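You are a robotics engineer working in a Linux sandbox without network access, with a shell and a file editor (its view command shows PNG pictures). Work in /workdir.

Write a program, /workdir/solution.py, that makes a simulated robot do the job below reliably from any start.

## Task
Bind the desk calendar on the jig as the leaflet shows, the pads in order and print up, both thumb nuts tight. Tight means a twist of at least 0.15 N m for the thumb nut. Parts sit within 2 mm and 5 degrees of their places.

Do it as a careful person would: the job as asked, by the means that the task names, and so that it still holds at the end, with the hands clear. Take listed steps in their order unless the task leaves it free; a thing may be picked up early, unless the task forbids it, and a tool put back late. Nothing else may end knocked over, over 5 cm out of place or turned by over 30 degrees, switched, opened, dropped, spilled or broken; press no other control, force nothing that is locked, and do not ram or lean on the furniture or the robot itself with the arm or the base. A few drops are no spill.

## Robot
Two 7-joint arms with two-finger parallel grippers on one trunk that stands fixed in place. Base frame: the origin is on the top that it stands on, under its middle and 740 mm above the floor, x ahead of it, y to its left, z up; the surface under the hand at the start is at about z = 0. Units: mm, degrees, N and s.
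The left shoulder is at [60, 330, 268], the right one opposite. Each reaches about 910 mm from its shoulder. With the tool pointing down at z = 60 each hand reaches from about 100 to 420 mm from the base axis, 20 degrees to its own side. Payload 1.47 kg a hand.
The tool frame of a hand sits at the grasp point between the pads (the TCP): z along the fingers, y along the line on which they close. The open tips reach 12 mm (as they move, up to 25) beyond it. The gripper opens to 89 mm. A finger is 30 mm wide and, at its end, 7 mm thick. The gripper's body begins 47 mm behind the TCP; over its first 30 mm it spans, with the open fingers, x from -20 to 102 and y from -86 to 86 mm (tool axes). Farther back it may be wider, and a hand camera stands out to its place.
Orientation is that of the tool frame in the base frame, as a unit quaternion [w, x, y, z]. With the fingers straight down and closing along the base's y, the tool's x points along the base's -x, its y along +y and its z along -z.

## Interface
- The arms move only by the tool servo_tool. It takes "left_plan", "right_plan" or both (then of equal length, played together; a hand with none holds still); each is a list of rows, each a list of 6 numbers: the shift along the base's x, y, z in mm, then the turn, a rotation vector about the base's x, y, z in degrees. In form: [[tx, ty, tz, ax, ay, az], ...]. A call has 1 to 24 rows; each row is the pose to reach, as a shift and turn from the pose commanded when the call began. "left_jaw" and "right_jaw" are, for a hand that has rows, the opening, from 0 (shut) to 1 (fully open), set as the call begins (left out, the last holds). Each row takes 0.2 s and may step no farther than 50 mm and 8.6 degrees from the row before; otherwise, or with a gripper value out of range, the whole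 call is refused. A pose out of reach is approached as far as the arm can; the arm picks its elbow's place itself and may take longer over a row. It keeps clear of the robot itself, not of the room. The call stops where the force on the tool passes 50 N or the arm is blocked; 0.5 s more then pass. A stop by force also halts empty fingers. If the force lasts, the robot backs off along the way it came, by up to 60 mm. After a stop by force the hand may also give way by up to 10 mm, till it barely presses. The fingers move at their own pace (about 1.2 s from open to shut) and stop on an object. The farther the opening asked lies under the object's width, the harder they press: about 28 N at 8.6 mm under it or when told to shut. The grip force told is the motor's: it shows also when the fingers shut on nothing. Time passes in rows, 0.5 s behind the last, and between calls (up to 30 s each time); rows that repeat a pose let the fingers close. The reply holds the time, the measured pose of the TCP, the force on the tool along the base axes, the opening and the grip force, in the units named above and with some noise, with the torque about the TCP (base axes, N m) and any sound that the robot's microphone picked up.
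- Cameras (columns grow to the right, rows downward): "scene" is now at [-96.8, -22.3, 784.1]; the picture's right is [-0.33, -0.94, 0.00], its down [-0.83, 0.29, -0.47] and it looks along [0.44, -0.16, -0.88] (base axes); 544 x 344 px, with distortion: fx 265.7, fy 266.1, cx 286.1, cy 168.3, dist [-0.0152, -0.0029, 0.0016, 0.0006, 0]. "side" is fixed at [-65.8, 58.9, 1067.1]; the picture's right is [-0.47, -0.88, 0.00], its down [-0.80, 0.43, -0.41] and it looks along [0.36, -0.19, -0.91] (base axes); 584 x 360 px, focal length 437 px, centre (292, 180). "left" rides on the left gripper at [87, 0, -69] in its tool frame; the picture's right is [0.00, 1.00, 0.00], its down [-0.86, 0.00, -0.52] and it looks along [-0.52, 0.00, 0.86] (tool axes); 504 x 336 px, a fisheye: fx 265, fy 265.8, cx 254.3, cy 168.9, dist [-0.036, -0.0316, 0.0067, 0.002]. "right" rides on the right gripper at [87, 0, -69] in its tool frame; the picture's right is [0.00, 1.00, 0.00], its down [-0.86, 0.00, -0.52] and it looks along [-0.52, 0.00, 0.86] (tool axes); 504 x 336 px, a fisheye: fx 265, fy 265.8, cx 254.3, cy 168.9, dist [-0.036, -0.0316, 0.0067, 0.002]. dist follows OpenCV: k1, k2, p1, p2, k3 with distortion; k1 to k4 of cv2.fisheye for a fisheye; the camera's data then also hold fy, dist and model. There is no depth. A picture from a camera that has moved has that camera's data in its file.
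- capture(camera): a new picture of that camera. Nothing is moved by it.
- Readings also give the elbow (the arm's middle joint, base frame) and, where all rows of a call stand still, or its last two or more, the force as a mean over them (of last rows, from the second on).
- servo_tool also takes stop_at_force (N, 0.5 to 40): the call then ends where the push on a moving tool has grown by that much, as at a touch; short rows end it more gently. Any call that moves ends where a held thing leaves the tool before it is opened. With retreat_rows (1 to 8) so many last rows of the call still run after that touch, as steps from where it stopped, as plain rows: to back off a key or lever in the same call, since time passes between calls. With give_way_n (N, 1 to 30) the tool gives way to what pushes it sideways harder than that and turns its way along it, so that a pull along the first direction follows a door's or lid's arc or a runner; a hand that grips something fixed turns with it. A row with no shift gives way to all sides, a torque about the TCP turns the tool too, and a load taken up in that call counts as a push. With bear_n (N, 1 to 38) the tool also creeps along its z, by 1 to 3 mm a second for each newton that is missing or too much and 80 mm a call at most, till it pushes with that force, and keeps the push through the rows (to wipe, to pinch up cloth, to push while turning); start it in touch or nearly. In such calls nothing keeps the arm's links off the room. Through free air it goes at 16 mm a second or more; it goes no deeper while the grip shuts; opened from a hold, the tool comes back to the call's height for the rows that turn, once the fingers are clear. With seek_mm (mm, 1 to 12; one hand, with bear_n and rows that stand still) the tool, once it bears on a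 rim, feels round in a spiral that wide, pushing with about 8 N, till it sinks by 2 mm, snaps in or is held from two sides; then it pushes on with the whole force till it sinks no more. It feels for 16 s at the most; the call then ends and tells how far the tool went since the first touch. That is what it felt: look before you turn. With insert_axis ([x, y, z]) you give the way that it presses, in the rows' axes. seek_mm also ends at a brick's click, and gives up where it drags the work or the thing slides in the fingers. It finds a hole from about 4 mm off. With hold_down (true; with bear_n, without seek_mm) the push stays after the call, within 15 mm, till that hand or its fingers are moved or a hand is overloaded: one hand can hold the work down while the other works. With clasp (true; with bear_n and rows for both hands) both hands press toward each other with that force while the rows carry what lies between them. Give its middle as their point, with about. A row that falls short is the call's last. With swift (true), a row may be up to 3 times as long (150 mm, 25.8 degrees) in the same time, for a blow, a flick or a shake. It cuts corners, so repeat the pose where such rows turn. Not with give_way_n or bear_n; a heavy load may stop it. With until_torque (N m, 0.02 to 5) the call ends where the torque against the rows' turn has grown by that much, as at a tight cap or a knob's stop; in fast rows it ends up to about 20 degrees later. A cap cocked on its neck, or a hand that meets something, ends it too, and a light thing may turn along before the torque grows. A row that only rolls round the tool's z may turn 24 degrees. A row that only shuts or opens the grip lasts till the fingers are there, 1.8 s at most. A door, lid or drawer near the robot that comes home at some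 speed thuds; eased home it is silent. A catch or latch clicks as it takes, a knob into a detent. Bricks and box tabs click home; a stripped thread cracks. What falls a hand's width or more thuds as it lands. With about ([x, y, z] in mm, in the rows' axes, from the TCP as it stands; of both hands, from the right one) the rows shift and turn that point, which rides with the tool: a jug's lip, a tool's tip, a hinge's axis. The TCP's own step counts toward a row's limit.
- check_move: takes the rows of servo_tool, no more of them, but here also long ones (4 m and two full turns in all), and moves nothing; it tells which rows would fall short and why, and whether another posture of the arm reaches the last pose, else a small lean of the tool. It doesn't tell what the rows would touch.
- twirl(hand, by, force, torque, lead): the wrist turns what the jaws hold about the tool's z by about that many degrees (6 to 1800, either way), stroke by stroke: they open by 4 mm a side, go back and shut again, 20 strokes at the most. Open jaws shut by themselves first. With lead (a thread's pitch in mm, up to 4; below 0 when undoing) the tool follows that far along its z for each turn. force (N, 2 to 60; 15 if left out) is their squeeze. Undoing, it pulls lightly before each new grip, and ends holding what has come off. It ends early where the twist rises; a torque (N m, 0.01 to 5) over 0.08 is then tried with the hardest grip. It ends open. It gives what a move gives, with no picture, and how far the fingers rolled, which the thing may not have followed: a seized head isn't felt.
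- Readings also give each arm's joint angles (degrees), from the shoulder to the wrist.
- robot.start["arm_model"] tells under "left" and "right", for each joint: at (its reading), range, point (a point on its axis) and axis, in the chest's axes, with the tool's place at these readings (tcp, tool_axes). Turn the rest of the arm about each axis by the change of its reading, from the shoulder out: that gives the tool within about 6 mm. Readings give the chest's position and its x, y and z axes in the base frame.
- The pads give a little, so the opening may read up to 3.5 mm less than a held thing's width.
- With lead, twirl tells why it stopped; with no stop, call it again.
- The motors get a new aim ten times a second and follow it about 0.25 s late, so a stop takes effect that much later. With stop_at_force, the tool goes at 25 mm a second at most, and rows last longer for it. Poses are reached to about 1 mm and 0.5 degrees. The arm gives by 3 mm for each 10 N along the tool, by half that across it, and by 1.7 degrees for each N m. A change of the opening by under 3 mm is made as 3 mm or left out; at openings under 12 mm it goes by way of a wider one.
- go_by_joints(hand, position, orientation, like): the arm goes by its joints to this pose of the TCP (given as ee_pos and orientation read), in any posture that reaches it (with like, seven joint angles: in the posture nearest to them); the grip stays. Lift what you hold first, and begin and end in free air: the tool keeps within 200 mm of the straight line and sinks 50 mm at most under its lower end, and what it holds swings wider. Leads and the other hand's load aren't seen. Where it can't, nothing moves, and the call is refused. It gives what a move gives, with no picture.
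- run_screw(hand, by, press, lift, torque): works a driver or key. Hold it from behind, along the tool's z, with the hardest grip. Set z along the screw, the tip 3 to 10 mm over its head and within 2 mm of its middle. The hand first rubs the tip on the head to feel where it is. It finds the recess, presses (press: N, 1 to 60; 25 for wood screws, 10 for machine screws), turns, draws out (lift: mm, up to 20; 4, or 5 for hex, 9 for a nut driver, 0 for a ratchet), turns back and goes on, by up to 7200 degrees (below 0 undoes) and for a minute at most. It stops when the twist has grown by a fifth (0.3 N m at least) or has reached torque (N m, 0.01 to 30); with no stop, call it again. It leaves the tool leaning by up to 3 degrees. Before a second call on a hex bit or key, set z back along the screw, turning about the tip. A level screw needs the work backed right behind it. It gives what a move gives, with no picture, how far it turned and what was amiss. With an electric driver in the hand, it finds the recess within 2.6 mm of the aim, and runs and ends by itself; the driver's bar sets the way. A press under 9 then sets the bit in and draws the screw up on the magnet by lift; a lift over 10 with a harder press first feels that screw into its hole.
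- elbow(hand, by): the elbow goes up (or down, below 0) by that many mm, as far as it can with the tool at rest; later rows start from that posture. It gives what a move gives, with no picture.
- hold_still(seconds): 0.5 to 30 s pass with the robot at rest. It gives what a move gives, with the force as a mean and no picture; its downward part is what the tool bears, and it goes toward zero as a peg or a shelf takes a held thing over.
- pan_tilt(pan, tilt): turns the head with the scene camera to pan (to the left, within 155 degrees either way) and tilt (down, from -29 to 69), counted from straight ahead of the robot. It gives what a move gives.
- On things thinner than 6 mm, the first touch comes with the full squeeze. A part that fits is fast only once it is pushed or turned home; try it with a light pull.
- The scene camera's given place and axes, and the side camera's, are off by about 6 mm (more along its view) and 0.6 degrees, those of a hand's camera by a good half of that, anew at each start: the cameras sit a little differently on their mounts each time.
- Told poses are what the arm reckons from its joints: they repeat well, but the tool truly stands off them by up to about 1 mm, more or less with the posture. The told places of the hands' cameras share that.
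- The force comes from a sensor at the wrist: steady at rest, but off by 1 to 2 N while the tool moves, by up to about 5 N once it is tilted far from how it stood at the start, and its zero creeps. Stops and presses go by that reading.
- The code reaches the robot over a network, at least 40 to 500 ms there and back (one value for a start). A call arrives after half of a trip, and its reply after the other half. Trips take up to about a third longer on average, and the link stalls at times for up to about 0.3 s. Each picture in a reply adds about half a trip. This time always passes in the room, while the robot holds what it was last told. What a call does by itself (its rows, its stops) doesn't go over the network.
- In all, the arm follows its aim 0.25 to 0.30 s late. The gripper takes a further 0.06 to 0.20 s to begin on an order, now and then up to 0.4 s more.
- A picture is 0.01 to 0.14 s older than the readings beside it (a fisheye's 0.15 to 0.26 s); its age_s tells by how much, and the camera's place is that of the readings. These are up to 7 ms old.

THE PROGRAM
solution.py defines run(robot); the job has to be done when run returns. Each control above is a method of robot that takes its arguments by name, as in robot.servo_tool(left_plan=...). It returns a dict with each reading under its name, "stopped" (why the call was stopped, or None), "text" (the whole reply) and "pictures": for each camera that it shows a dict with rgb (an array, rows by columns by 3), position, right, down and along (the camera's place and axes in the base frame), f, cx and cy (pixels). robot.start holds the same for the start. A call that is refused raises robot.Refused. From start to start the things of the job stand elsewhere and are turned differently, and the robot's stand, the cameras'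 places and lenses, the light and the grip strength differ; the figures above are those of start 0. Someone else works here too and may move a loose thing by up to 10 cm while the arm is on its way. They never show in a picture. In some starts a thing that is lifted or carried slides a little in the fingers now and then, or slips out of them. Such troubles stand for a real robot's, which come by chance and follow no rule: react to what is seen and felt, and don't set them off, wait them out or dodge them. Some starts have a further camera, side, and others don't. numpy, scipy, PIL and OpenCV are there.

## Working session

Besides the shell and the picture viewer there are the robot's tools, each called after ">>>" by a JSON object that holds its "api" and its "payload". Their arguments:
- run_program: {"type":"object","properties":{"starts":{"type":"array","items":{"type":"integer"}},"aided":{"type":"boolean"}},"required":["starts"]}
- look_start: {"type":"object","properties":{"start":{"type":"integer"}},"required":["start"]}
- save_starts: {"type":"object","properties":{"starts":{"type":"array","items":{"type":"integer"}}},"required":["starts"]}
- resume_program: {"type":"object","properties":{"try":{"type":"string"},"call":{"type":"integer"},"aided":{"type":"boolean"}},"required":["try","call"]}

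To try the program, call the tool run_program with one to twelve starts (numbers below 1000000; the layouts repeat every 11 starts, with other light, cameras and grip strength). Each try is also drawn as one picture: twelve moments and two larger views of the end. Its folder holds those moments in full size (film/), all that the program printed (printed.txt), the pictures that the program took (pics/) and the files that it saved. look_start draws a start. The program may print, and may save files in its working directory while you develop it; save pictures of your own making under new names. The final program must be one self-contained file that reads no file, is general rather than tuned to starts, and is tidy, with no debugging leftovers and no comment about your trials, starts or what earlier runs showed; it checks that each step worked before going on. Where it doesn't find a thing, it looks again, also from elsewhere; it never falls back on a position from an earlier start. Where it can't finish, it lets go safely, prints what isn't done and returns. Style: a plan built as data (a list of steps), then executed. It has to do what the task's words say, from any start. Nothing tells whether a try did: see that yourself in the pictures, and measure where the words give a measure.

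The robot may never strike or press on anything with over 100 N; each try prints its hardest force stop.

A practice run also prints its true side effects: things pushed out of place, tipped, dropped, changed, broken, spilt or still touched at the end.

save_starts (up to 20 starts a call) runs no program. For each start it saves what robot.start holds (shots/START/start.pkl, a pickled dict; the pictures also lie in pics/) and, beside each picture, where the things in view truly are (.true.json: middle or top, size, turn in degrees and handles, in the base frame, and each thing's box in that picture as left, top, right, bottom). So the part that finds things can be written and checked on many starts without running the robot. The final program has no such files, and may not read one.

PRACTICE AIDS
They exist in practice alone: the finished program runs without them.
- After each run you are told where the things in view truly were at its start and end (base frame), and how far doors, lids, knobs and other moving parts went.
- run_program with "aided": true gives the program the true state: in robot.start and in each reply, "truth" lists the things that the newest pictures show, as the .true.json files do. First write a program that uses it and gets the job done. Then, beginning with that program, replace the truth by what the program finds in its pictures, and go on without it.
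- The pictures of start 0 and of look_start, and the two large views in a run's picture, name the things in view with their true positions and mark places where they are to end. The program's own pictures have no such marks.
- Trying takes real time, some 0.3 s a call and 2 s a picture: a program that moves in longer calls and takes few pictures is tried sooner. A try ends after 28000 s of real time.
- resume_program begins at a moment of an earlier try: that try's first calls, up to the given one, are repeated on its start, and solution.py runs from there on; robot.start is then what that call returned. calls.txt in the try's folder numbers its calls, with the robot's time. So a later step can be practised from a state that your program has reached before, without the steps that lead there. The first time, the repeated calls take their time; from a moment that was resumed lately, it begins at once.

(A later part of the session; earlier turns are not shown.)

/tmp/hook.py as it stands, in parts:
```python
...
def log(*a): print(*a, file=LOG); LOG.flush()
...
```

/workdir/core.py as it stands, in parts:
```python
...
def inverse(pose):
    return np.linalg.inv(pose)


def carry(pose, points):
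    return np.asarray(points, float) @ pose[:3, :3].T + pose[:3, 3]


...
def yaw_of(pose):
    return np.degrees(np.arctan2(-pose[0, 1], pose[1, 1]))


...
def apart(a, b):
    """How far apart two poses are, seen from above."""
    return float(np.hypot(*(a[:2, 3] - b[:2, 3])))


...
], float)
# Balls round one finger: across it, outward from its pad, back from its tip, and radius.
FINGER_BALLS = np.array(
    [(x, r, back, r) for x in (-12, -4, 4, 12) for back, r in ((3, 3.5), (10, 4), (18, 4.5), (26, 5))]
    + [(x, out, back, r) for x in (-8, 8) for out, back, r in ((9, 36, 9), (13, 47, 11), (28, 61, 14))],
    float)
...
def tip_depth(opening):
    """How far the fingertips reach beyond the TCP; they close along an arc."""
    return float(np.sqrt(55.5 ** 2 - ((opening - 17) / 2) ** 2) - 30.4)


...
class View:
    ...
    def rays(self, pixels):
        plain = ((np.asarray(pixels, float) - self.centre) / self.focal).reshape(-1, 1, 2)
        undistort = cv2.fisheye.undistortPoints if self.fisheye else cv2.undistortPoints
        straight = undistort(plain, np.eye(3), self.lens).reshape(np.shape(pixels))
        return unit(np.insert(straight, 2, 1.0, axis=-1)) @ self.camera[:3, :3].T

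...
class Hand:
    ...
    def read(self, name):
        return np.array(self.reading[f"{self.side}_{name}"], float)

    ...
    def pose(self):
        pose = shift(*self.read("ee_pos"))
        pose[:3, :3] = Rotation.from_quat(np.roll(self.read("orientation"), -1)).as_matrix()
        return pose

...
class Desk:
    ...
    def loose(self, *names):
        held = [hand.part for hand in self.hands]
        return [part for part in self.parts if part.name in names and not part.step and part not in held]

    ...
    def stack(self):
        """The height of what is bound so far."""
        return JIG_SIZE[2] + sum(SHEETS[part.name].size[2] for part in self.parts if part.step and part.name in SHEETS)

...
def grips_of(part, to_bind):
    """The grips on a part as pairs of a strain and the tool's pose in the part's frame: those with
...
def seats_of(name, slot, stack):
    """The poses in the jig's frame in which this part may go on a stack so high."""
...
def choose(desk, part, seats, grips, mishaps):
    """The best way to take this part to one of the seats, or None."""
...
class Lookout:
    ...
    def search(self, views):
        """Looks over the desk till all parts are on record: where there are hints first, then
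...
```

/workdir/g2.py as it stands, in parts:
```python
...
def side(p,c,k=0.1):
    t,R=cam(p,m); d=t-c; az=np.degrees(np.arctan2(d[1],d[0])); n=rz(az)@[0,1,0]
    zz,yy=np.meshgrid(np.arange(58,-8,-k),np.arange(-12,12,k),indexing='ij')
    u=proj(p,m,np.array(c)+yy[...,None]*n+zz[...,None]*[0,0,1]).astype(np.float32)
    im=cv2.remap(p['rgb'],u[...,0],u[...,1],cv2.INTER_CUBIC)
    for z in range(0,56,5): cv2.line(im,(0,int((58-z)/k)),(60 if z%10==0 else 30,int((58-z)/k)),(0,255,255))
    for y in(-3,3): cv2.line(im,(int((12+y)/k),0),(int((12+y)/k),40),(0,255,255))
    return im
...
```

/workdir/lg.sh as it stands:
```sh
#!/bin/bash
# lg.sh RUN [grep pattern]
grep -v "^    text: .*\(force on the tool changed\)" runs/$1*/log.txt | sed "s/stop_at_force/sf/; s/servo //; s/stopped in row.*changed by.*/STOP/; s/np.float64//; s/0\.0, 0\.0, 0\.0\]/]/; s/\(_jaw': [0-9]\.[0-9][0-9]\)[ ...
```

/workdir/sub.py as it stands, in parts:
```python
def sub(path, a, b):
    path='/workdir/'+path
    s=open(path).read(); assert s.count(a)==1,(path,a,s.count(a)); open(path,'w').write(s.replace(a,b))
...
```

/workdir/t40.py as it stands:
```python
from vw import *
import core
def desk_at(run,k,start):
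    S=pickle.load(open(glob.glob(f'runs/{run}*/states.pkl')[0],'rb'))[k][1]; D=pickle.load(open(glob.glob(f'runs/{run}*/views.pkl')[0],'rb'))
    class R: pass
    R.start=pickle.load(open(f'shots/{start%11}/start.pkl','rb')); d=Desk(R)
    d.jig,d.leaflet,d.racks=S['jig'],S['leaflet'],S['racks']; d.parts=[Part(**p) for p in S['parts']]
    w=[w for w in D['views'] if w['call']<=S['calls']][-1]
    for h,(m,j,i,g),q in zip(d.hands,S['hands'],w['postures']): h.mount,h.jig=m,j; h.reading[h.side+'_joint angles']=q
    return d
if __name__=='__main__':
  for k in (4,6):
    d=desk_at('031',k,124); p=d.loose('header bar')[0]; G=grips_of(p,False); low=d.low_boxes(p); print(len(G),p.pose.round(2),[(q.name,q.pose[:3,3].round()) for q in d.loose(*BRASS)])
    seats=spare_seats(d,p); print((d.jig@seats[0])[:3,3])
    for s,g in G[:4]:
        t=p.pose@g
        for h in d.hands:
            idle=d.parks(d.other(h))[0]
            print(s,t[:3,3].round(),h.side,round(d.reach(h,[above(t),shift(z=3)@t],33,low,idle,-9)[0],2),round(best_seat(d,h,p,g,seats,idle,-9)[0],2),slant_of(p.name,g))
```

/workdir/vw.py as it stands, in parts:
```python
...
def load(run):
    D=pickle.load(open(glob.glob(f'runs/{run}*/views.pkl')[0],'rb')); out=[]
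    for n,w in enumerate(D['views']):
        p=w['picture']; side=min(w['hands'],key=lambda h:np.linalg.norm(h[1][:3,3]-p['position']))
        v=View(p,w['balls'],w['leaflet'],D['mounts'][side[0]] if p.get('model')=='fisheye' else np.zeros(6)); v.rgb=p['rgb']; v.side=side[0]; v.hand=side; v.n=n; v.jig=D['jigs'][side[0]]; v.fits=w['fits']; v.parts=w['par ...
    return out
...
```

View /tmp/m.png

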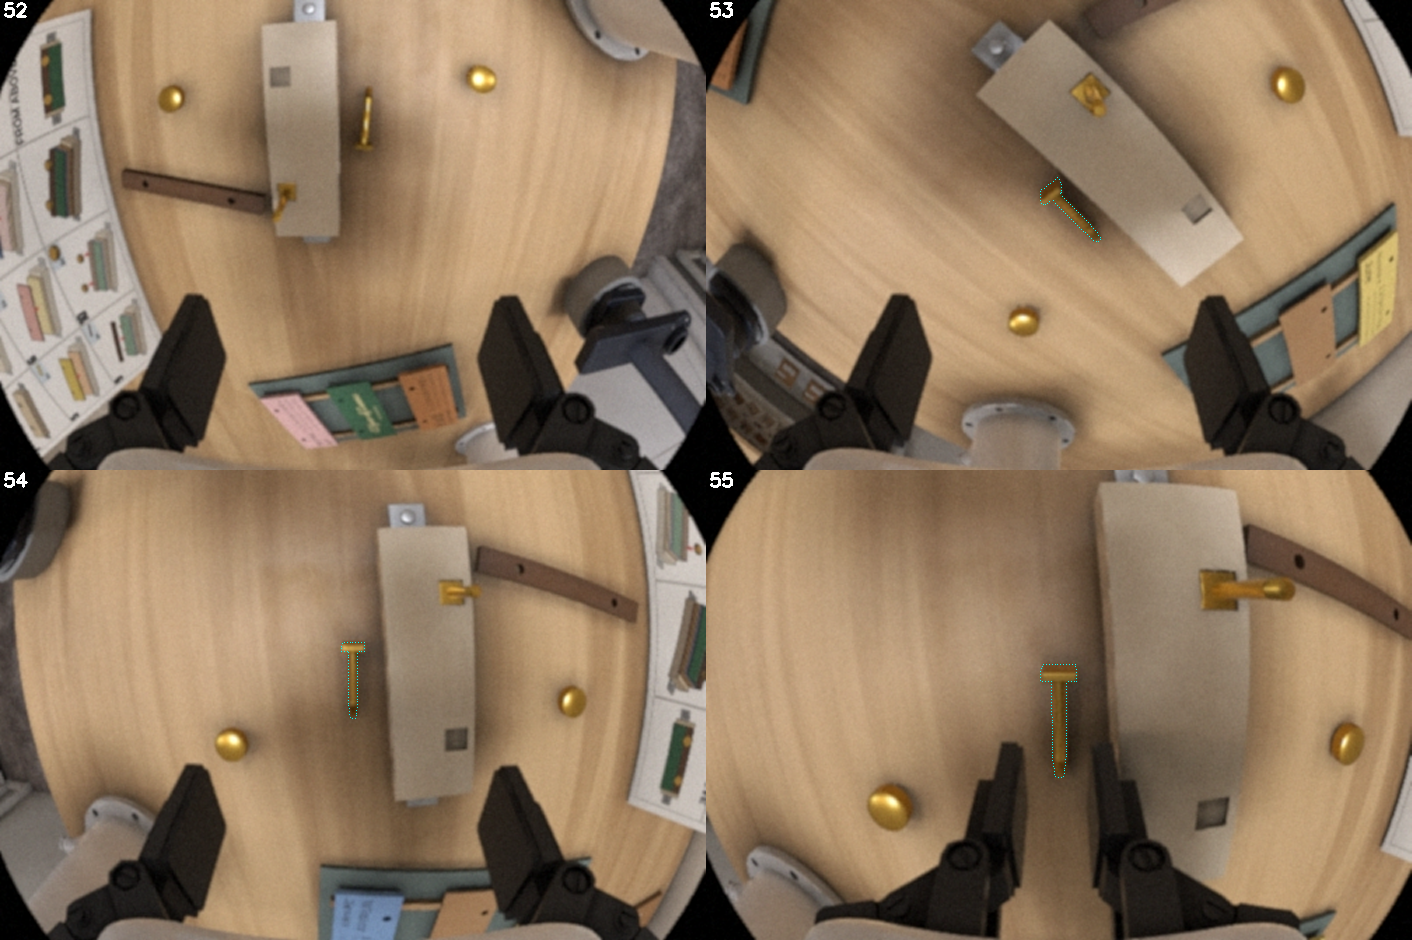

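```bash
cd /workdir; cat vw.py | head -30; python3 - <<'E'
import pickle,cv2,numpy as np
D=pickle.load(open('runs/048_start150/views.pkl','rb'))
im=D['views'][55]['picture']['rgb'][180:336,150:360]
im=np.clip((im/255.)**0.55*255,0,255).astype('uint8')
im=cv2.resize(im,None,fx=5,fy=5,interpolation=cv2.INTER_CUBIC)
cv2.imwrite('/tmp/m.png',im[...,::-1])
E
```

```text
from t1 import *
import glob,sys
from fitdev import show
def load(run):
    D=pickle.load(open(glob.glob(f'runs/{run}*/views.pkl')[0],'rb')); out=[]
    for n,w in enumerate(D['views']):
        p=w['picture']; side=min(w['hands'],key=lambda h:np.linalg.norm(h[1][:3,3]-p['position']))
        v=View(p,w['balls'],w['leaflet'],D['mounts'][side[0]] if p.get('model')=='fisheye' else np.zeros(6)); v.rgb=p['rgb']; v.side=side[0]; v.hand=side; v.n=n; v.jig=D['jigs'][side[0]]; v.fits=w['fits']; v.parts=w['parts']; out.append(v)
    return out
def paint(v,fits,k=2,box=None,col=(0,255,255)):
    im=cv2.resize(v.rgb,None,fx=k,fy=k,interpolation=cv2.INTER_CUBIC)
    for name,pose in fits:
        for u in v.project(carry(pose,outline(v,name,pose)[0])): cv2.circle(im,tuple(np.round((u+.5)*k-.5).astype(int).tolist()),0 if k<3 else 1,col,-1)
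    if box: im=im[int(box[1]*k):int(box[3]*k),int(box[0]*k):int(box[2]*k)].copy()
    cv2.putText(im,str(v.n),(3,16),0,.6,(255,255,255),2); return im
if __name__=='__main__':
    V=load(sys.argv[1]); k=float(sys.argv[2]); box=[int(a) for a in sys.argv[3].split(',')] if sys.argv[3]!='-' else None
    show([paint(V[int(n)],V[int(n)].fits,k,box) for n in sys.argv[4:]],1560)
```

View /tmp/m.png

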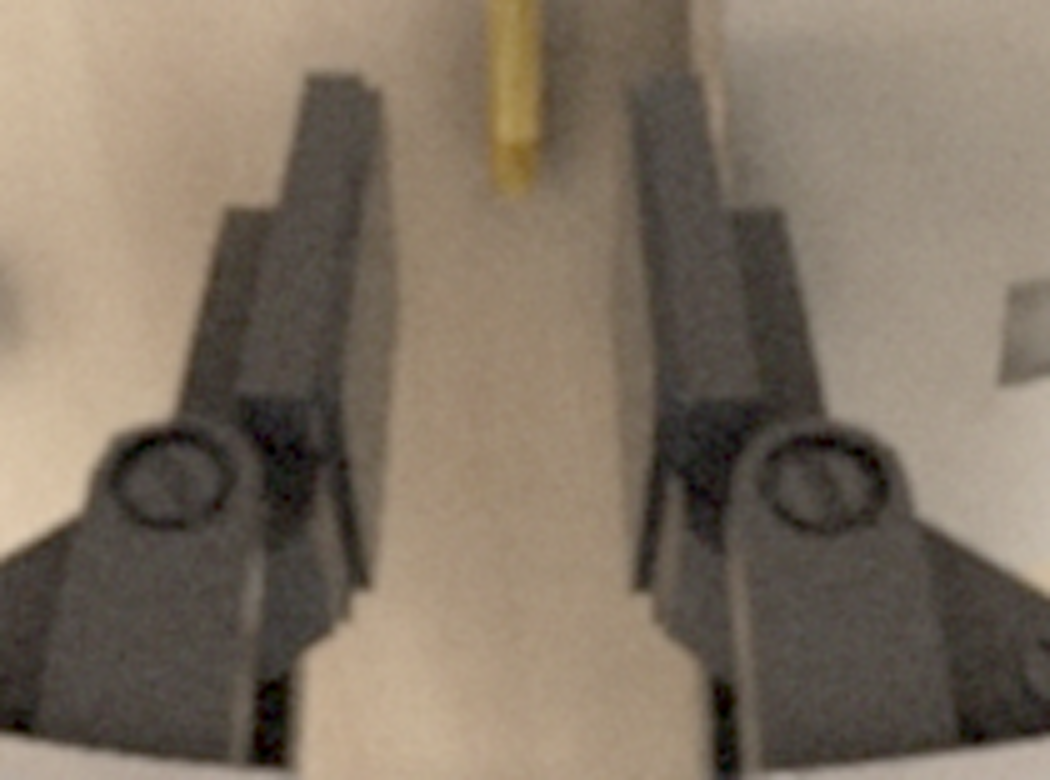

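```bash
cd /workdir; cat src/[1-9]*.py > core.py; cat > t50.py <<'E'
from vw import *
V=load('048_start150'); v=V[55]; T=v.hand[1]; o=v.hand[2]; print(o,tip_depth(o))
def pt(px,py,x):
    u=np.array([150+(px+.5)/5-.5,180+(py+.5)/5-.5]); r=T[:3,:3].T@v.rays(u[None])[0]; e=carry(inverse(T),v.camera[:3,3])
    p=e+r*(x-e[0])/r[0]; return np.round([abs(p[1])-o/2,tip_depth(o)-p[2]],1)
for n,l,r in (('tip outer',(307,75),(697,75)),('plate top outer',(240,400),(762,400)),('rib low',(225,210),(783,210)),('rib high',(178,415),(826,420)),('knuckle',(85,510),(915,510)),('knuckle low',(120,435),(880,435)),('link',(0,565),(1050,590))):
    for x in (15,12,10,6.6): print(n,x,'out,back',pt(*l,x),pt(*r,x))
E
python3 t50.py; grep -h "met something\|did not close" runs/0[2-4]*/printed.txt -c | paste -sd' '; grep -l "met something\|did not close" runs/*/printed.txt
```

```text
21.1 25.06212671724733
tip outer 15 out,back [7.2 2.1] [6.6 1.8]
tip outer 12 out,back [ 8.1 -1.9] [ 7.3 -2.3]
tip outer 10 out,back [ 8.6 -4.6] [ 7.7 -5. ]
tip outer 6.6 out,back [ 9.5 -9.2] [ 8.5 -9.6]
plate top outer 15 out,back [ 7.2 39.8] [ 7.3 39.5]
plate top outer 12 out,back [ 8.  37.4] [ 8. 37.]
plate top outer 10 out,back [ 8.5 35.8] [ 8.5 35.4]
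plate top outer 6.6 out,back [ 9.5 33. ] [ 9.3 32.6]
rib low 15 out,back [11.5 20.4] [11.6 19.9]
rib low 12 out,back [12.5 17.1] [12.5 16.7]
rib low 10 out,back [13.2 14.9] [13.1 14.5]
rib low 6.6 out,back [14.3 11.2] [14.1 10.7]
rib high 15 out,back [11.3 41.6] [11.5 41.5]
rib high 12 out,back [12.3 39.2] [12.4 39.2]
rib high 10 out,back [12.9 37.6] [13.  37.6]
rib high 6.6 out,back [14.1 34.9] [14.  34.9]
knuckle 15 out,back [16.1 50.4] [16.2 49.8]
knuckle 12 out,back [17.3 48.4] [17.3 47.7]
knuckle 10 out,back [18.1 47.1] [18.1 46.4]
knuckle 6.6 out,back [19.4 44.8] [19.3 44.1]
knuckle low 15 out,back [15.  43.8] [15.  43.2]
knuckle low 12 out,back [16.2 41.5] [16.1 40.9]
knuckle low 10 out,back [16.9 40. ] [16.8 39.4]
knuckle low 6.6 out,back [18.2 37.4] [18.  36.8]
link 15 out,back [20.9 55.7] [24.  57.4]
link 12 out,back [22.3 53.9] [25.4 55.7]
link 10 out,back [23.2 52.7] [26.4 54.6]
link 6.6 out,back [24.8 50.7] [28.  52.7]
0 0 0 0 0 0 0 0 0 0 0 0 0 0 0 0 0 1 0 0 0 0 0 0 0 0 0 0 0 0 0 0 0 0 0 0 1 0 0 0 0 0 0 0 0 0 0 0 0 0 0 0 0 0 0 0 0 0 0 0 0 11 0 0 0 0 0 0 0 0
runs/026_start122/printed.txt
runs/037_start132/printed.txt
runs/048_start150/printed.txt
```

```bash
cd /workdir; cat > /tmp/e.py <<'E'
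from sub import sub
sub('src/2_arm.py','''# Balls round one finger: across it, outward from its pad, back from its tip, and radius.
''','''# Balls round one finger's plate, rib and links: across it, outward from its pad, back from its tip, and radius.
''')
sub('src/2_arm.py','''    + [(x, out, back, r) for x in (-8, 8)''','''    + [(x, 10, back, 4.2) for x in (-3, 3) for back in (13, 19, 26)]
    + [(x, out, back, r) for x in (-8, 8)''')
E
python3 /tmp/e.py; cat src/[1-9]*.py > core.py; cat > t51.py <<'E'
from t40 import *
import core,sys
from multiprocessing import Pool
NEW=core.FINGER_BALLS.copy(); OLD=NEW[NEW[:,3]!=4.2]
def one(st):
    run=f'048_start{st}'; S=pickle.load(open(f'runs/{run}/states.pkl','rb')); out=[]; done=set()
    for k,(label,s) in enumerate(S):
        if label[0]!='advance' or label in done: continue
        done.add(label); d=desk_at(run,k,st); name,slot=label[1:]; seats=seats_of(name,slot,d.stack())
        parts=sorted(d.loose(name),key=lambda p:apart(p.pose,d.jig@seats[0]))
        if not parts: continue
        r=[]
        for B in (OLD,NEW):
            core.FINGER_BALLS=B; c=core.choose(d,parts[0],seats,grips_of(parts[0],True),[]); r.append(c and (c.hand.side[0],round(c.merit,2),round(yaw_of(parts[0].pose@c.grip))))
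        if r[0]!=r[1] or r[0] is None or r[0][1]<0.3: out.append((name,slot,*r))
    return st,out
with Pool(4) as P:
    for st,out in P.imap(one,range(147,158)): print(st,str(out).replace('np.float64',''))
E
nproc; time python3 t51.py
```

```text
2
147 []
148 [('orange pad', None, ('r', (0.07), -90), ('r', (0.07), -90)), ('thumb nut', 0, None, None)]
149 []
150 []
151 []
152 []
153 []
154 []
155 [('thumb nut', 1, None, None)]
156 []
157 [('blue pad', None, ('r', (-0.35), 84), ('r', (-0.35), 84))]
real	3m36.574s
user	6m9.648s
sys	0m1.505s
```

```bash
cd /workdir; ./lg.sh 048_start147 "." 200 | awk '/===== .*set_post/{n++} n==1 || n==2' | grep -v "hold_still\|capture" | head -60
```

```text
===== 1 ('set_post',) call 79 cpu 58 wall 445
80 162s l (3, [-0.2, -19.9, -8.9, 0.0, -0.1, -0.1])  -> (299.1 -146.2 95.0 | -0.3 0.0 91.1) F [0.0, 0.0, 0.3] M [0.01, 0.0, 0.01] o 6.1 
    fit inspect binding post (299.6 -150.4 38.7 | -0.2 -0.7 0.4) d [ 0.01  0.3  -0.57 -0.17 -0.82  0.19] shown 0.52 sup 0.94 open 0.00 miss 0.23
82 164s l (2, [1.1, 0.0, -2.7, 0.2, 0.7, -0.3])  -> (300.3 -146.3 93.1 | 0.2 -0.2 90.6) F [0.0, -0.1, 0.0] M [0.03, 0.0, 0.01] o 6.1 
83 166s l (11, [0.0, 0.0, -14.0, ]) {'sf': 3.0} -> (300.9 -146.5 85.1 | 0.2 -0.2 90.6) F [0.0, -0.1, 0.6] M [0.0, -0.02, 0.0] o 6.1 STOP
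    fit set_post jig (286.0 -175.2 0.3 | 0.0 -0.1 0.0) d [ 0.05  0.04  0.32  0.03 -0.08 -0.09] shown 0.59 sup 1.00 open 1.00 miss 0.19
    fit set_post binding post (300.8 -151.4 30.3 | 0.3 0.0 -0.0) d [-0.04 -0.87  0.    0.31  0.28  0.05] shown 0.53 sup 1.00 open 0.00 miss 0.26
85 168s l (2, [0.0, 0.0, 3.0, ])  -> (300.3 -146.3 88.0 | 0.2 -0.2 90.6) F [0.0, 0.0, -0.2] M [0.0, -0.01, 0.0] o 6.1 
86 169s l (4, [-0.4, 21.3, 0.0, -0.2, -0.1, 0.0])  -> (300.1 -124.6 88.1 | 0.2 -0.2 90.6) F [0.0, -0.4, -0.1] M [0.06, -0.01, 0.0] o 6.1 
87 171s l (6, [-0.2, -0.4, -10.0, -0.2, -0.1, 0.0]) {'sf': 3.0} -> (300.2 -125.1 81.0 | 0.3 0.3 90.6) F [-0.1, -0.3, 0.6] M [0.04, -0.01, 0.0] o 6.1 STOP
88 173s l (5, [0.0, 0.0, 0.0, ]) {'left_jaw': 0.23} -> (300.3 -125.1 81.0 | 0.3 0.3 90.6) F [0.1, -0.1, 0.3] M [0.03, 0.01, 0.0] o 20.8 
89 176s l (7, [0.0, 0.0, 45.0, ])  -> (300.3 -124.9 126.3 | 0.3 0.3 90.6) F [-0.1, -0.3, -0.3] M [0.06, -0.02, 0.0] o 20.8 
    fit in_seat binding post (300.2 -128.8 25.5 | 0.7 0.3 -0.0) d [ 0.33  1.36 -0.51  0.66  0.3  -0.13] shown 1.00 sup 0.94 open 0.00 miss 0.41
===== 2 ('advance', 'binding post', 1) call 90 cpu 59 wall 471
    choose binding post (543.4 -395.6 -0.0 | 0.0 0.0 -12.6) ('right', (0.64), '(541.0 -398.1 55.9 | -0.0 -20.0 47.4)', [-19.0, -31.0, 25.0, 142.0, 14.0, 66.0, -12.0])
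91 179s l (2, [0.0, 0.0, 23.7, ])  -> (300.9 -124.5 149.9 | 0.3 0.3 90.6) F [0.0, -0.2, 0.1] M [0.03, 0.0, 0.0] o 20.8 
92 182s go_by l   -> (385.2 273.6 229.8 | 0.2 -0.1 170.2) F [0.1, -0.4, 0.0] M [0.07, 0.0, 0.0] o 20.8 
94 186s go_by r   -> (540.9 -397.9 150.2 | -0.2 -20.2 47.5) F [-0.1, 0.0, 0.9] M [-0.04, 0.01, 0.01] o 89.0 
    seen binding post (543.1 -395.5 -0.1 | 0.0 0.0 -9.5) grain 0.82 sup 0.97
97 191s r (4, [0.0, -0.2, -59.0, -0.0, 0.3, 2.9]) {'right_jaw': 0.23} -> (540.9 -398.0 91.0 | 0.3 -20.0 50.2) F [-0.2, 0.0, 0.6] M [-0.03, -0.02, 0.0] o 21.1 
    seen binding post (543.6 -395.0 -0.3 | 0.0 0.0 -10.2) grain 0.64 sup 0.92
99 194s r (3, [0.5, 0.4, -10.4, -0.2, -0.2, -0.5])  -> (541.3 -397.9 80.4 | 0.2 -19.6 49.8) F [0.0, -0.4, 0.6] M [0.03, 0.01, 0.02] o 21.1 
100 196s r (8, [0.1, 0.3, -24.8, 0.2, -0.4, -0.0]) {'sf': 6.0} -> (541.7 -397.9 55.7 | -0.1 -20.3 49.8) F [0.1, -0.2, 0.7] M [0.0, 0.03, 0.02] o 21.1 
101 199s r (5, [0.0, 0.0, 0.0, ]) {'right_jaw': 0.0} -> (541.8 -397.9 55.8 | -0.1 -20.3 49.8) F [0.2, -0.1, 0.9] M [-0.02, 0.05, 0.02] o 6.1 
102 201s r (6, [0.0, 0.0, 25.0, ])  -> (541.4 -397.5 80.9 | -0.1 -20.3 49.8) F [0.3, 0.0, 0.6] M [-0.04, 0.06, 0.02] o 6.1 
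    fit inspect binding post (543.7 -395.0 25.1 | -0.9 0.2 -10.4) d [ 0.48 -0.43  0.34 -0.83  0.33 -0.18] shown 0.50 sup 1.00 open 0.00 miss 0.19
104 203s r (4, [0.0, 0.0, 69.1, ])  -> (541.2 -397.8 150.3 | -0.1 -20.3 49.8) F [0.3, 0.1, 0.6] M [-0.05, 0.06, 0.02] o 6.1 
105 205s go_by r   -> (303.0 -221.7 150.2 | 0.1 -21.2 150.4) F [0.7, 0.4, -0.1] M [-0.06, 0.09, 0.06] o 6.1 
===== 3 ('set_post',) call 106 cpu 64 wall 520
107 208s r (4, [0.2, 19.8, -54.6, -0.1, -0.1, -0.0])  -> (303.7 -202.7 95.4 | 0.1 -21.1 150.3) F [1.0, 0.7, 0.3] M [-0.12, 0.1, 0.07] o 6.1 
    fit inspect binding post (299.8 -200.5 39.4 | 0.2 -0.4 90.2) d [-0.25  0.14 -0.3   0.38  0.28 -0.06] shown 0.61 sup 0.99 open 0.00 miss 0.19
109 210s r (2, [-0.2, 0.9, -3.4, -0.4, -0.2, 0.0])  -> (303.4 -201.1 92.0 | 0.5 -20.6 150.1) F [0.8, -0.2, 0.0] M [0.02, 0.09, 0.03] o 6.1 
110 212s r (11, [0.0, 0.0, -14.0, ]) {'sf': 3.0} -> (304.1 -201.2 85.6 | 0.5 -20.6 150.1) F [0.1, 0.1, 0.5] M [-0.05, 0.03, 0.03] o 6.1 STOP
    fit set_post jig (285.9 -175.1 -0.1 | 0.0 -0.2 0.1) d [ 0.14 -0.04 -0.07  0.05 -0.24 -0.07] shown 0.86 sup 0.97 open 0.92 miss 0.22
    fit set_post binding post (300.8 -199.8 29.9 | 0.2 0.0 89.5) d [ 0.43 -0.24  0.    0.12  0.2  -0.64] shown 0.52 sup 1.00 open 0.00 miss 0.20
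112 214s r (2, [0.0, 0.0, 3.0, ])  -> (304.0 -201.1 88.5 | 0.5 -20.5 150.1) F [0.6, 0.2, -0.1] M [-0.03, 0.07, 0.03] o 6.1 
113 215s r (4, [-1.2, -20.4, 0.0, 0.1, -0.3, 0.6])  -> (302.3 -222.1 88.4 | 0.4 -20.6 150.6) F [0.7, 0.3, -0.1] M [-0.05, 0.09, 0.05] o 6.1 
114 216s r (2, [0.5, 0.6, 0.1, -0.0, -0.4, 0.1])  -> (302.4 -220.8 88.4 | 0.3 -20.2 150.7) F [0.7, 0.3, -0.3] M [-0.04, 0.11, 0.04] o 6.1 
115 218s r (2, [0.4, -0.7, 0.1, 0.1, 0.1, 0.1])  -> (303.3 -222.2 88.4 | -0.2 -20.1 151.3) F [0.6, 0.4, -0.1] M [-0.06, 0.08, 0.04] o 6.1 
116 219s r (6, [-0.5, 0.7, -9.8, -0.3, 0.3, -0.4]) {'sf': 3.0} -> (303.0 -221.6 85.3 | 0.3 -20.1 150.7) F [0.4, 0.6, 0.2] M [-0.04, 0.12, 0.05] o 6.1 STOP
117 220s r (2, [0.0, 0.0, 2.0, ])  -> (303.2 -221.7 87.6 | 0.4 -20.0 150.6) F [0.9, 0.2, 0.4] M [-0.04, 0.09, 0.04] o 6.1 
118 221s r (2, [-0.8, 0.5, 0.0, 0.2, 0.1, 0.3])  -> (302.0 -221.5 87.4 | 0.4 -20.5 151.1) F [0.8, 0.3, 0.2] M [-0.06, 0.08, 0.05] o 6.1 
119 223s r (2, [0.4, 0.3, 0.0, 0.0, -0.3, -0.2])  -> (303.0 -220.8 87.2 | -0.4 -20.1 151.4) F [0.3, 0.9, -0.2] M [-0.14, 0.04, 0.06] o 6.1 
120 224s r (6, [-0.6, -0.4, -8.6, -0.4, 0.4, -0.2]) {'sf': 3.0} -> (302.9 -220.5 85.4 | 0.1 -20.0 150.9) F [0.7, 0.5, 0.4] M [-0.08, 0.1, 0.05] o 6.1 STOP
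121 226s r (2, [0.0, 0.0, 2.0, ])  -> (302.9 -220.6 87.3 | 0.1 -20.4 150.9) F [0.8, 0.4, -0.1] M [-0.07, 0.11, 0.05] o 6.1 
122 227s r (2, [-0.1, -1.6, 0.0, -0.2, -0.1, 0.2])  -> (302.5 -222.1 87.3 | 0.6 -20.4 150.8) F [0.9, 0.8, 0.0] M [-0.12, 0.12, 0.08] o 6.1 
123 228s r (2, [0.3, -0.1, 0.0, 0.2, -0.3, 0.1])  -> (302.5 -222.1 87.0 | 0.2 -19.8 151.0) F [0.9, 0.6, 0.3] M [-0.09, 0.1, 0.06] o 6.1 
124 230s r (6, [0.3, -0.1, -8.4, 0.2, 0.4, 0.0]) {'sf': 3.0} -> (302.7 -222.0 85.6 | 0.2 -19.8 151.0) F [0.4, 0.3, 0.5] M [-0.08, 0.06, 0.04] o 6.1 STOP
125 231s r (2, [0.0, 0.0, 2.0, ])  -> (302.5 -222.2 87.5 | 0.2 -19.8 151.2) F [0.6, 0.4, 0.1] M [-0.06, 0.07, 0.05] o 6.1 
126 232s r (2, [0.8, 1.4, 0.0, 0.2, 0.4, -0.3])  -> (303.7 -221.4 87.2 | 0.3 -20.3 151.1) F [0.2, 0.0, 0.0] M [-0.01, 0.01, 0.02] o 6.1 
127 233s r (2, [-0.4, 0.6, 0.0, 0.1, -0.1, -0.3])  -> (302.8 -220.2 87.2 | -0.2 -20.4 150.8) F [0.6, 0.4, 0.0] M [-0.06, 0.07, 0.04] o 6.1 
128 234s r (6, [0.5, -0.6, -8.6, -0.4, 0.1, 0.2]) {'sf': 3.0} -> (303.3 -220.8 85.2 | -0.2 -20.4 150.8) F [0.3, 0.2, 1.0] M [-0.07, 0.05, 0.04] o 6.1 STOP
129 236s r (2, [0.0, 0.0, 2.1, ])  -> (303.3 -220.9 87.4 | -0.2 -20.4 150.8) F [0.4, 0.6, 0.1] M [-0.09, 0.04, 0.04] o 6.1 
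130 237s r (2, [-1.5, -0.8, 0.0, -0.4, 0.1, -0.2])  -> (302.1 -221.6 87.4 | 0.3 -20.3 150.6) F [0.8, 0.6, 0.0] M [-0.09, 0.1, 0.06] o 6.1 
131 238s r (2, [-0.3, -0.1, 0.0, 0.1, -0.1, -0.1])  -> (302.1 -221.6 87.4 | 0.3 -20.3 150.6) F [0.9, 0.7, 0.0] M [-0.1, 0.12, 0.07] o 6.1 
132 240s r (6, [-0.3, -0.1, -8.8, 0.1, -0.1, -0.1]) {'sf': 3.0} -> (301.5 -221.6 84.8 | 0.3 -20.3 150.2) F [1.0, 0.7, 0.4] M [-0.1, 0.1, 0.06] o 6.1 STOP
133 241s r (2, [0.0, 0.0, 2.0, ])  -> (301.8 -221.3 86.8 | 0.3 -20.3 150.2) F [0.5, 0.5, -0.3] M [-0.07, 0.07, 0.05] o 6.1 
134 242s r (2, [1.9, -0.8, 0.0, 0.0, -0.1, 0.2])  -> (303.3 -222.9 86.7 | 0.3 -20.3 150.6) F [0.9, 0.7, 0.1] M [-0.11, 0.12, 0.07] o 6.1 
135 243s r (2, [0.4, 0.8, 0.0, 0.1, -0.1, -0.3])  -> (303.4 -222.0 86.6 | 0.3 -20.3 150.0) F [0.7, 0.6, -0.2] M [-0.09, 0.1, 0.06] o 6.1 
136 245s r (5, [0.3, -0.1, -8.0, 0.0, -0.1, 0.3]) {'sf': 3.0} -> (303.8 -222.1 85.6 | 0.3 -20.3 150.0) F [0.8, 0.2, 0.6] M [-0.07, 0.09, 0.05] o 6.1 STOP
```

```bash
cd /workdir; ./lg.sh 048_start147 "STOP|=====|fit |TROUBLE" 150 | awk '/===== 3/,/===== 8/' | sed 's/([0-9]*, \[[^]]*\]) //; s/ M \[.*//' | head -70
```

```text
===== 3 ('set_post',) call 106 cpu 64 wall 520
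    fit inspect binding post (299.8 -200.5 39.4 | 0.2 -0.4 90.2) d [-0.25  0.14 -0.3   0.38  0.28 -0.06] shown 0.61 sup 0.99 open 0.00 miss 0.19
110 212s r {'sf': 3.0} -> (304.1 -201.2 85.6 | 0.5 -20.6 150.1) F [0.1, 0.1, 0.5]
    fit set_post jig (285.9 -175.1 -0.1 | 0.0 -0.2 0.1) d [ 0.14 -0.04 -0.07  0.05 -0.24 -0.07] shown 0.86 sup 0.97 open 0.92 miss 0.22
    fit set_post binding post (300.8 -199.8 29.9 | 0.2 0.0 89.5) d [ 0.43 -0.24  0.    0.12  0.2  -0.64] shown 0.52 sup 1.00 open 0.00 miss 0.20
116 219s r {'sf': 3.0} -> (303.0 -221.6 85.3 | 0.3 -20.1 150.7) F [0.4, 0.6, 0.2]
120 224s r {'sf': 3.0} -> (302.9 -220.5 85.4 | 0.1 -20.0 150.9) F [0.7, 0.5, 0.4]
124 230s r {'sf': 3.0} -> (302.7 -222.0 85.6 | 0.2 -19.8 151.0) F [0.4, 0.3, 0.5]
128 234s r {'sf': 3.0} -> (303.3 -220.8 85.2 | -0.2 -20.4 150.8) F [0.3, 0.2, 1.0]
132 240s r {'sf': 3.0} -> (301.5 -221.6 84.8 | 0.3 -20.3 150.2) F [1.0, 0.7, 0.4]
136 245s r {'sf': 3.0} -> (303.8 -222.1 85.6 | 0.3 -20.3 150.0) F [0.8, 0.2, 0.6]
140 250s r {'sf': 3.0} -> (303.0 -219.8 85.5 | 0.3 -20.3 150.8) F [0.5, 0.4, 0.4]
144 255s r {'sf': 3.0} -> (302.9 -222.7 85.4 | 0.3 -20.1 151.0) F [0.5, 0.5, 0.4]
148 260s r {'sf': 3.0} -> (304.5 -220.6 85.4 | 0.2 -20.1 151.5) F [0.8, 0.3, 0.3]
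152 265s r {'sf': 3.0} -> (301.2 -221.6 84.7 | -0.1 -20.3 151.1) F [1.1, 0.8, 0.3]
156 270s r {'sf': 3.0} -> (303.9 -223.2 85.2 | 0.4 -20.1 150.4) F [0.8, 0.5, 0.4]
160 275s r {'sf': 3.0} -> (303.4 -220.0 85.0 | 0.7 -20.6 149.8) F [0.3, 0.5, 0.7]
164 280s r {'sf': 3.0} -> (301.1 -222.6 85.4 | 0.4 -20.1 150.4) F [1.0, 0.3, 0.3]
168 285s r {'sf': 3.0} -> (304.4 -222.2 85.4 | 0.4 -20.1 150.9) F [0.8, 0.1, 0.9]
172 290s r {'sf': 3.0} -> (302.1 -219.8 85.1 | -0.1 -20.2 151.9) F [0.9, -0.1, 0.7]
176 295s r {'sf': 3.0} -> (302.8 -223.3 85.1 | 0.5 -20.1 151.2) F [0.5, 0.3, 0.6]
!!! TROUBLE the post does not go into its pocket
===== 4 ('advance', 'binding post', 1) call 180 cpu 64 wall 696
===== 5 ('set_post',) call 182 cpu 64 wall 703
    fit inspect binding post (299.8 -200.1 40.3 | -0.0 0.3 90.1) d [-0.28  0.18  0.17 -0.16 -0.11  0.14] shown 0.52 sup 1.00 open 0.00 miss 0.13
186 309s r {'sf': 3.0} -> (303.3 -201.6 85.2 | 0.6 -20.4 150.6) F [1.1, 0.7, 0.5]
    fit set_post jig (286.0 -175.2 0.1 | 0.1 -0.3 0.1) d [ 0.23 -0.06  0.08  0.06 -0.28 -0.07] shown 0.90 sup 0.98 open 0.95 miss 0.20
    fit set_post binding post (300.2 -200.4 30.1 | 0.3 0.2 90.2) d [ 0.36 -0.19  0.    0.13  0.33  0.1 ] shown 0.52 sup 1.00 open 0.00 miss 0.18
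192 316s r {'sf': 3.0} -> (301.9 -221.6 84.7 | -0.2 -19.7 150.4) F [0.7, 0.7, 0.7]
196 322s r {'sf': 3.0} -> (302.4 -221.7 84.5 | -0.1 -20.3 151.0) F [0.8, 0.8, 0.7]
200 326s r {'sf': 3.0} -> (302.1 -222.7 85.2 | -0.2 -19.7 150.9) F [0.8, 0.7, 0.7]
204 332s r {'sf': 3.0} -> (302.8 -220.9 84.3 | 0.5 -20.1 150.5) F [0.3, 0.1, 0.8]
208 337s r {'sf': 3.0} -> (301.7 -221.6 84.0 | -0.1 -20.3 150.7) F [1.0, 0.4, -0.1]
212 342s r {'sf': 3.0} -> (303.2 -222.3 85.1 | -0.3 -19.8 150.2) F [0.3, 0.5, 0.7]
216 347s r {'sf': 3.0} -> (302.2 -220.5 84.4 | -0.1 -20.1 150.8) F [1.1, 0.3, 0.6]
220 352s r {'sf': 3.0} -> (302.4 -223.6 84.9 | -0.2 -19.7 151.3) F [0.5, 0.1, 0.6]
224 357s r {'sf': 3.0} -> (303.8 -221.3 85.2 | 0.1 -19.9 151.4) F [0.8, 0.4, 0.7]
228 362s r {'sf': 3.0} -> (301.2 -221.1 84.6 | 0.0 -20.1 150.6) F [1.4, 1.0, 1.0]
232 367s r {'sf': 3.0} -> (304.1 -222.9 84.9 | 0.1 -20.0 150.1) F [0.5, 0.5, 0.6]
236 372s r {'sf': 3.0} -> (302.5 -220.3 84.4 | -0.1 -20.2 150.1) F [0.5, 0.3, 0.5]
240 377s r {'sf': 3.0} -> (300.0 -222.3 84.8 | 0.4 -19.9 150.5) F [0.7, 0.5, 0.5]
244 382s r {'sf': 3.0} -> (304.5 -222.2 84.9 | -0.0 -20.1 151.1) F [0.3, 0.6, 1.3]
248 387s r {'sf': 3.0} -> (301.2 -220.2 84.7 | -0.0 -20.1 151.1) F [0.8, 0.4, 0.7]
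252 392s r {'sf': 3.0} -> (302.8 -223.2 84.7 | 0.4 -19.9 150.9) F [0.6, 0.6, 0.5]
!!! TROUBLE the post does not go into its pocket
===== 6 ('advance', 'binding post', 1) call 256 cpu 65 wall 882
===== 7 ('set_post',) call 258 cpu 65 wall 889
    fit inspect binding post (299.1 -199.6 39.4 | 0.4 -0.4 90.7) d [-0.61  0.37 -0.13  0.14  0.2   0.5 ] shown 0.52 sup 1.00 open 0.00 miss 0.16
262 407s r {'sf': 3.0} -> (303.3 -201.8 84.8 | 0.4 -19.8 149.9) F [0.6, 0.7, 1.2]
    fit set_post jig (285.9 -175.1 0.0 | 0.0 -0.3 0.1) d [ 0.19  0.02  0.02  0.05 -0.31 -0.06] shown 0.90 sup 0.97 open 0.95 miss 0.20
    fit set_post binding post (300.7 -200.6 30.0 | 0.1 -0.0 89.1) d [ 0.46 -0.25  0.    0.26  0.19 -0.95] shown 0.52 sup 1.00 open 0.00 miss 0.19
267 413s r {'sf': 3.0} -> (302.7 -221.6 84.8 | 0.2 -19.7 150.8) F [0.5, 0.9, 0.4]
271 418s r {'sf': 3.0} -> (301.7 -221.1 84.0 | 0.3 -19.7 151.4) F [0.6, 1.3, 0.1]
275 423s r {'sf': 3.0} -> (302.8 -222.2 84.7 | 0.4 -19.7 151.3) F [0.2, 0.8, 0.4]
279 428s r {'sf': 3.0} -> (302.1 -220.9 83.9 | 0.2 -19.7 150.8) F [0.5, 1.0, -0.3]
283 433s r {'sf': 3.0} -> (302.1 -221.3 84.0 | 0.4 -19.7 150.4) F [0.4, 0.7, 0.0]
287 438s r {'sf': 3.0} -> (303.6 -221.9 84.6 | -0.1 -19.8 150.5) F [0.7, 0.7, 0.9]
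291 443s r {'sf': 3.0} -> (302.3 -219.3 84.6 | 0.3 -19.7 150.9) F [0.9, 0.5, 0.6]
295 448s r {'sf': 3.0} -> (301.4 -222.4 84.5 | 0.4 -19.7 151.3) F [0.8, 0.6, 0.7]
299 454s r {'sf': 3.0} -> (304.0 -220.9 84.5 | -0.0 -19.4 151.8) F [0.5, 0.5, 0.9]
303 459s r {'sf': 3.0} -> (301.2 -220.3 80.8 | 0.4 -19.0 151.0) F [1.1, 0.6, 0.5]
    fit in_seat binding post (297.9 -219.0 25.7 | 1.5 -0.3 90.7) d [-1.95  1.05 -0.27  0.32  1.52  0.57] shown 1.00 sup 0.95 open 0.00 miss 0.38
===== 8 ('advance', 'back board', None) call 306 cpu 66 wall 1017
```

```bash
cd /workdir; cat > t52.py <<'E'
import re,glob,numpy as np
rows=[]
for f in sorted(glob.glob('runs/0[2-4]*/log.txt')):
    if int(f[5:8])<22: continue
    L=open(f).read().split('===== ')
    for s in L:
        if "'set_post'" not in s.split('\n')[0]: continue
        m=re.search(r'fit set_post binding post',s)
        if not m: continue
        top=[l for l in s[:m.start()].split('\n') if 'stop_at_force' in l and ' -> ' in l]
        P=[]
        for l in s[m.end():].split('\n'):
            if 'stop_at_force' in l and ' -> ' in l:
                P.append([float(x) for x in re.search(r'-> \((.*?)\)',l)[1].replace('|','').split()])
        if not P or not top: continue
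        t=float(re.search(r'-> \((.*?)\)',top[-1])[1].split()[2])
        P=np.array(P); ok=P[-1,2]<t-2.5; yaw=np.radians(P[0,5]); cam=-np.array([np.cos(yaw),np.sin(yaw)]); d=P[-1,:2]-P[0,:2]
        rows.append((f[5:17],len(P),ok,P[0,4],d@cam,d@[-cam[1],cam[0]]))
import collections
print(len(rows),sorted(collections.Counter(r[1] for r in rows).items()))
for r in rows:
    if r[1]>2: print(r[0],r[1],r[2],'tilt %.0f along-cam %.1f side %.1f'%r[3:])
print(collections.Counter(round(r[3]/5)*5 for r in rows))
E
python3 t52.py
```

```text
95 [(1, 57), (2, 19), (3, 2), (4, 7), (5, 1), (6, 1), (7, 2), (10, 2), (16, 3), (20, 1)]
024_start118 4 True tilt -0 along-cam 0.2 side -0.2
024_start125 4 True tilt 0 along-cam -0.7 side 0.3
024_start125 10 True tilt -20 along-cam -1.7 side -0.6
024_start126 3 True tilt 0 along-cam -0.1 side -0.2
024_start127 7 True tilt 16 along-cam 0.1 side -0.4
027_start117 4 True tilt 0 along-cam 0.6 side -0.1
027_start124 3 True tilt -0 along-cam -0.7 side 0.2
028_start123 20 False tilt 0 along-cam 1.4 side 2.6
028_start123 6 True tilt -1 along-cam -1.3 side -0.3
032_start130 4 True tilt -0 along-cam -0.8 side -1.5
032_start131 5 True tilt -6 along-cam 1.2 side 0.5
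039_start145 16 False tilt -20 along-cam -1.8 side -2.5
048_start147 16 False tilt -20 along-cam 0.7 side -1.6
048_start147 16 False tilt -20 along-cam 1.6 side -0.9
048_start147 10 True tilt -20 along-cam -1.9 side 0.4
048_start151 7 True tilt 0 along-cam 0.7 side -0.9
048_start151 4 True tilt -1 along-cam -0.5 side -0.9
048_start155 4 True tilt -0 along-cam -0.9 side -0.2
048_start156 4 True tilt -1 along-cam 0.1 side -0.1
Counter({0: 80, -20: 10, 15: 3, -5: 1, 30: 1})
```

```bash
cd /workdir; ./lg.sh 048_start153 "STOP|=====|fit |TROUBLE|choose" 170 | awk '/=====.*pink/{n=1} /=====.*blue/{n=0} n' | sed 's/([0-9]*, \[[^]]*\]) //; s/ M \[.*//' | head -40
```

```text
===== 11 ('advance', 'pink pad', None) call 206 cpu 75 wall 822
    choose pink pad (441.9 222.1 17.2 | 0.0 0.0 1.6) ('left', (0.71), '(442.0 218.1 38.1 | -0.0 -10.0 91.6)', [-45.0, -28.0, 0.0, 143.0, -0.0, 65.0, -0.0])
    fit inspect pink pad (442.5 222.5 42.3 | -0.0 0.1 1.6) d [-0.12  0.44 -0.12 -0.04  0.23  0.02] shown 0.81 sup 0.97 open 1.00 miss 0.25
===== 12 ('thread',) call 221 cpu 80 wall 876
    fit inspect pink pad (332.1 -174.3 88.1 | 0.3 -0.6 0.2) d [ 0.03  0.11 -0.01  0.15  0.04  0.09] shown 0.81 sup 0.98 open 1.00 miss 0.24
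228 428s l {'sf': 7.0} -> (332.3 -179.8 87.4 | -0.1 -10.1 90.3) F [0.0, 0.0, -0.3]
232 433s l {'sf': 7.0} -> (331.1 -179.6 87.5 | -0.3 -10.3 90.5) F [0.1, 0.1, -0.2]
236 439s l {'sf': 7.0} -> (333.0 -180.7 87.7 | -0.7 -10.7 90.2) F [-0.2, 0.4, 0.1]
240 444s l {'sf': 7.0} -> (331.9 -178.0 87.9 | -0.5 -10.2 90.2) F [0.2, -0.3, 1.2]
244 449s l {'sf': 7.0} -> (330.6 -180.0 87.8 | -0.2 -10.5 89.6) F [0.1, 0.2, 0.8]
248 455s l {'sf': 7.0} -> (333.1 -180.1 87.9 | -0.2 -10.3 89.8) F [-0.4, -0.1, 1.0]
252 460s l {'sf': 7.0} -> (331.7 -178.5 87.1 | -0.4 -10.6 90.4) F [-0.1, 0.1, 0.2]
256 466s l {'sf': 7.0} -> (332.0 -181.7 87.8 | -0.4 -10.1 90.4) F [-0.2, 0.7, 0.8]
260 471s l {'sf': 7.0} -> (333.1 -178.9 87.6 | -0.8 -10.0 90.8) F [-0.3, 0.0, -0.5]
264 477s l {'sf': 7.0} -> (330.6 -178.7 87.2 | -0.6 -10.1 90.3) F [0.0, 0.2, -0.5]
268 482s l {'sf': 7.0} -> (332.6 -181.2 87.5 | -0.5 -9.7 90.0) F [0.0, 0.5, 0.7]
272 488s l {'sf': 7.0} -> (332.3 -177.8 87.2 | -0.6 -9.8 89.8) F [-0.1, -0.3, 0.5]
276 493s l {'sf': 7.0} -> (330.8 -180.6 87.4 | -0.3 -9.9 89.9) F [0.1, 0.2, 0.6]
280 498s l {'sf': 7.0} -> (334.1 -180.6 87.6 | -0.2 -9.9 90.3) F [-0.6, 0.5, 0.8]
284 504s l {'sf': 7.0} -> (330.4 -178.3 87.2 | -0.1 -9.7 90.9) F [0.2, -0.2, 0.4]
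288 510s l {'sf': 7.0} -> (331.8 -181.6 87.6 | -0.3 -10.0 90.4) F [-0.1, 0.4, 0.1]
!!! TROUBLE the pink pad does not go down the posts
===== 13 ('advance', 'pink pad', None) call 292 cpu 81 wall 1217
===== 14 ('thread',) call 294 cpu 81 wall 1222
    fit inspect pink pad (331.8 -174.4 88.6 | 0.8 -0.1 0.0) d [ 0.1   0.05  0.49  0.64 -0.4   0.01] shown 0.81 sup 0.98 open 0.95 miss 0.24
    fit in_seat pink pad (331.6 -174.9 44.9 | 0.0 0.0 0.5) d [ 0.02 -0.41 -0.1   0.02  0.01  0.37] shown 1.00 sup 1.00 open 0.81 miss 0.28
```

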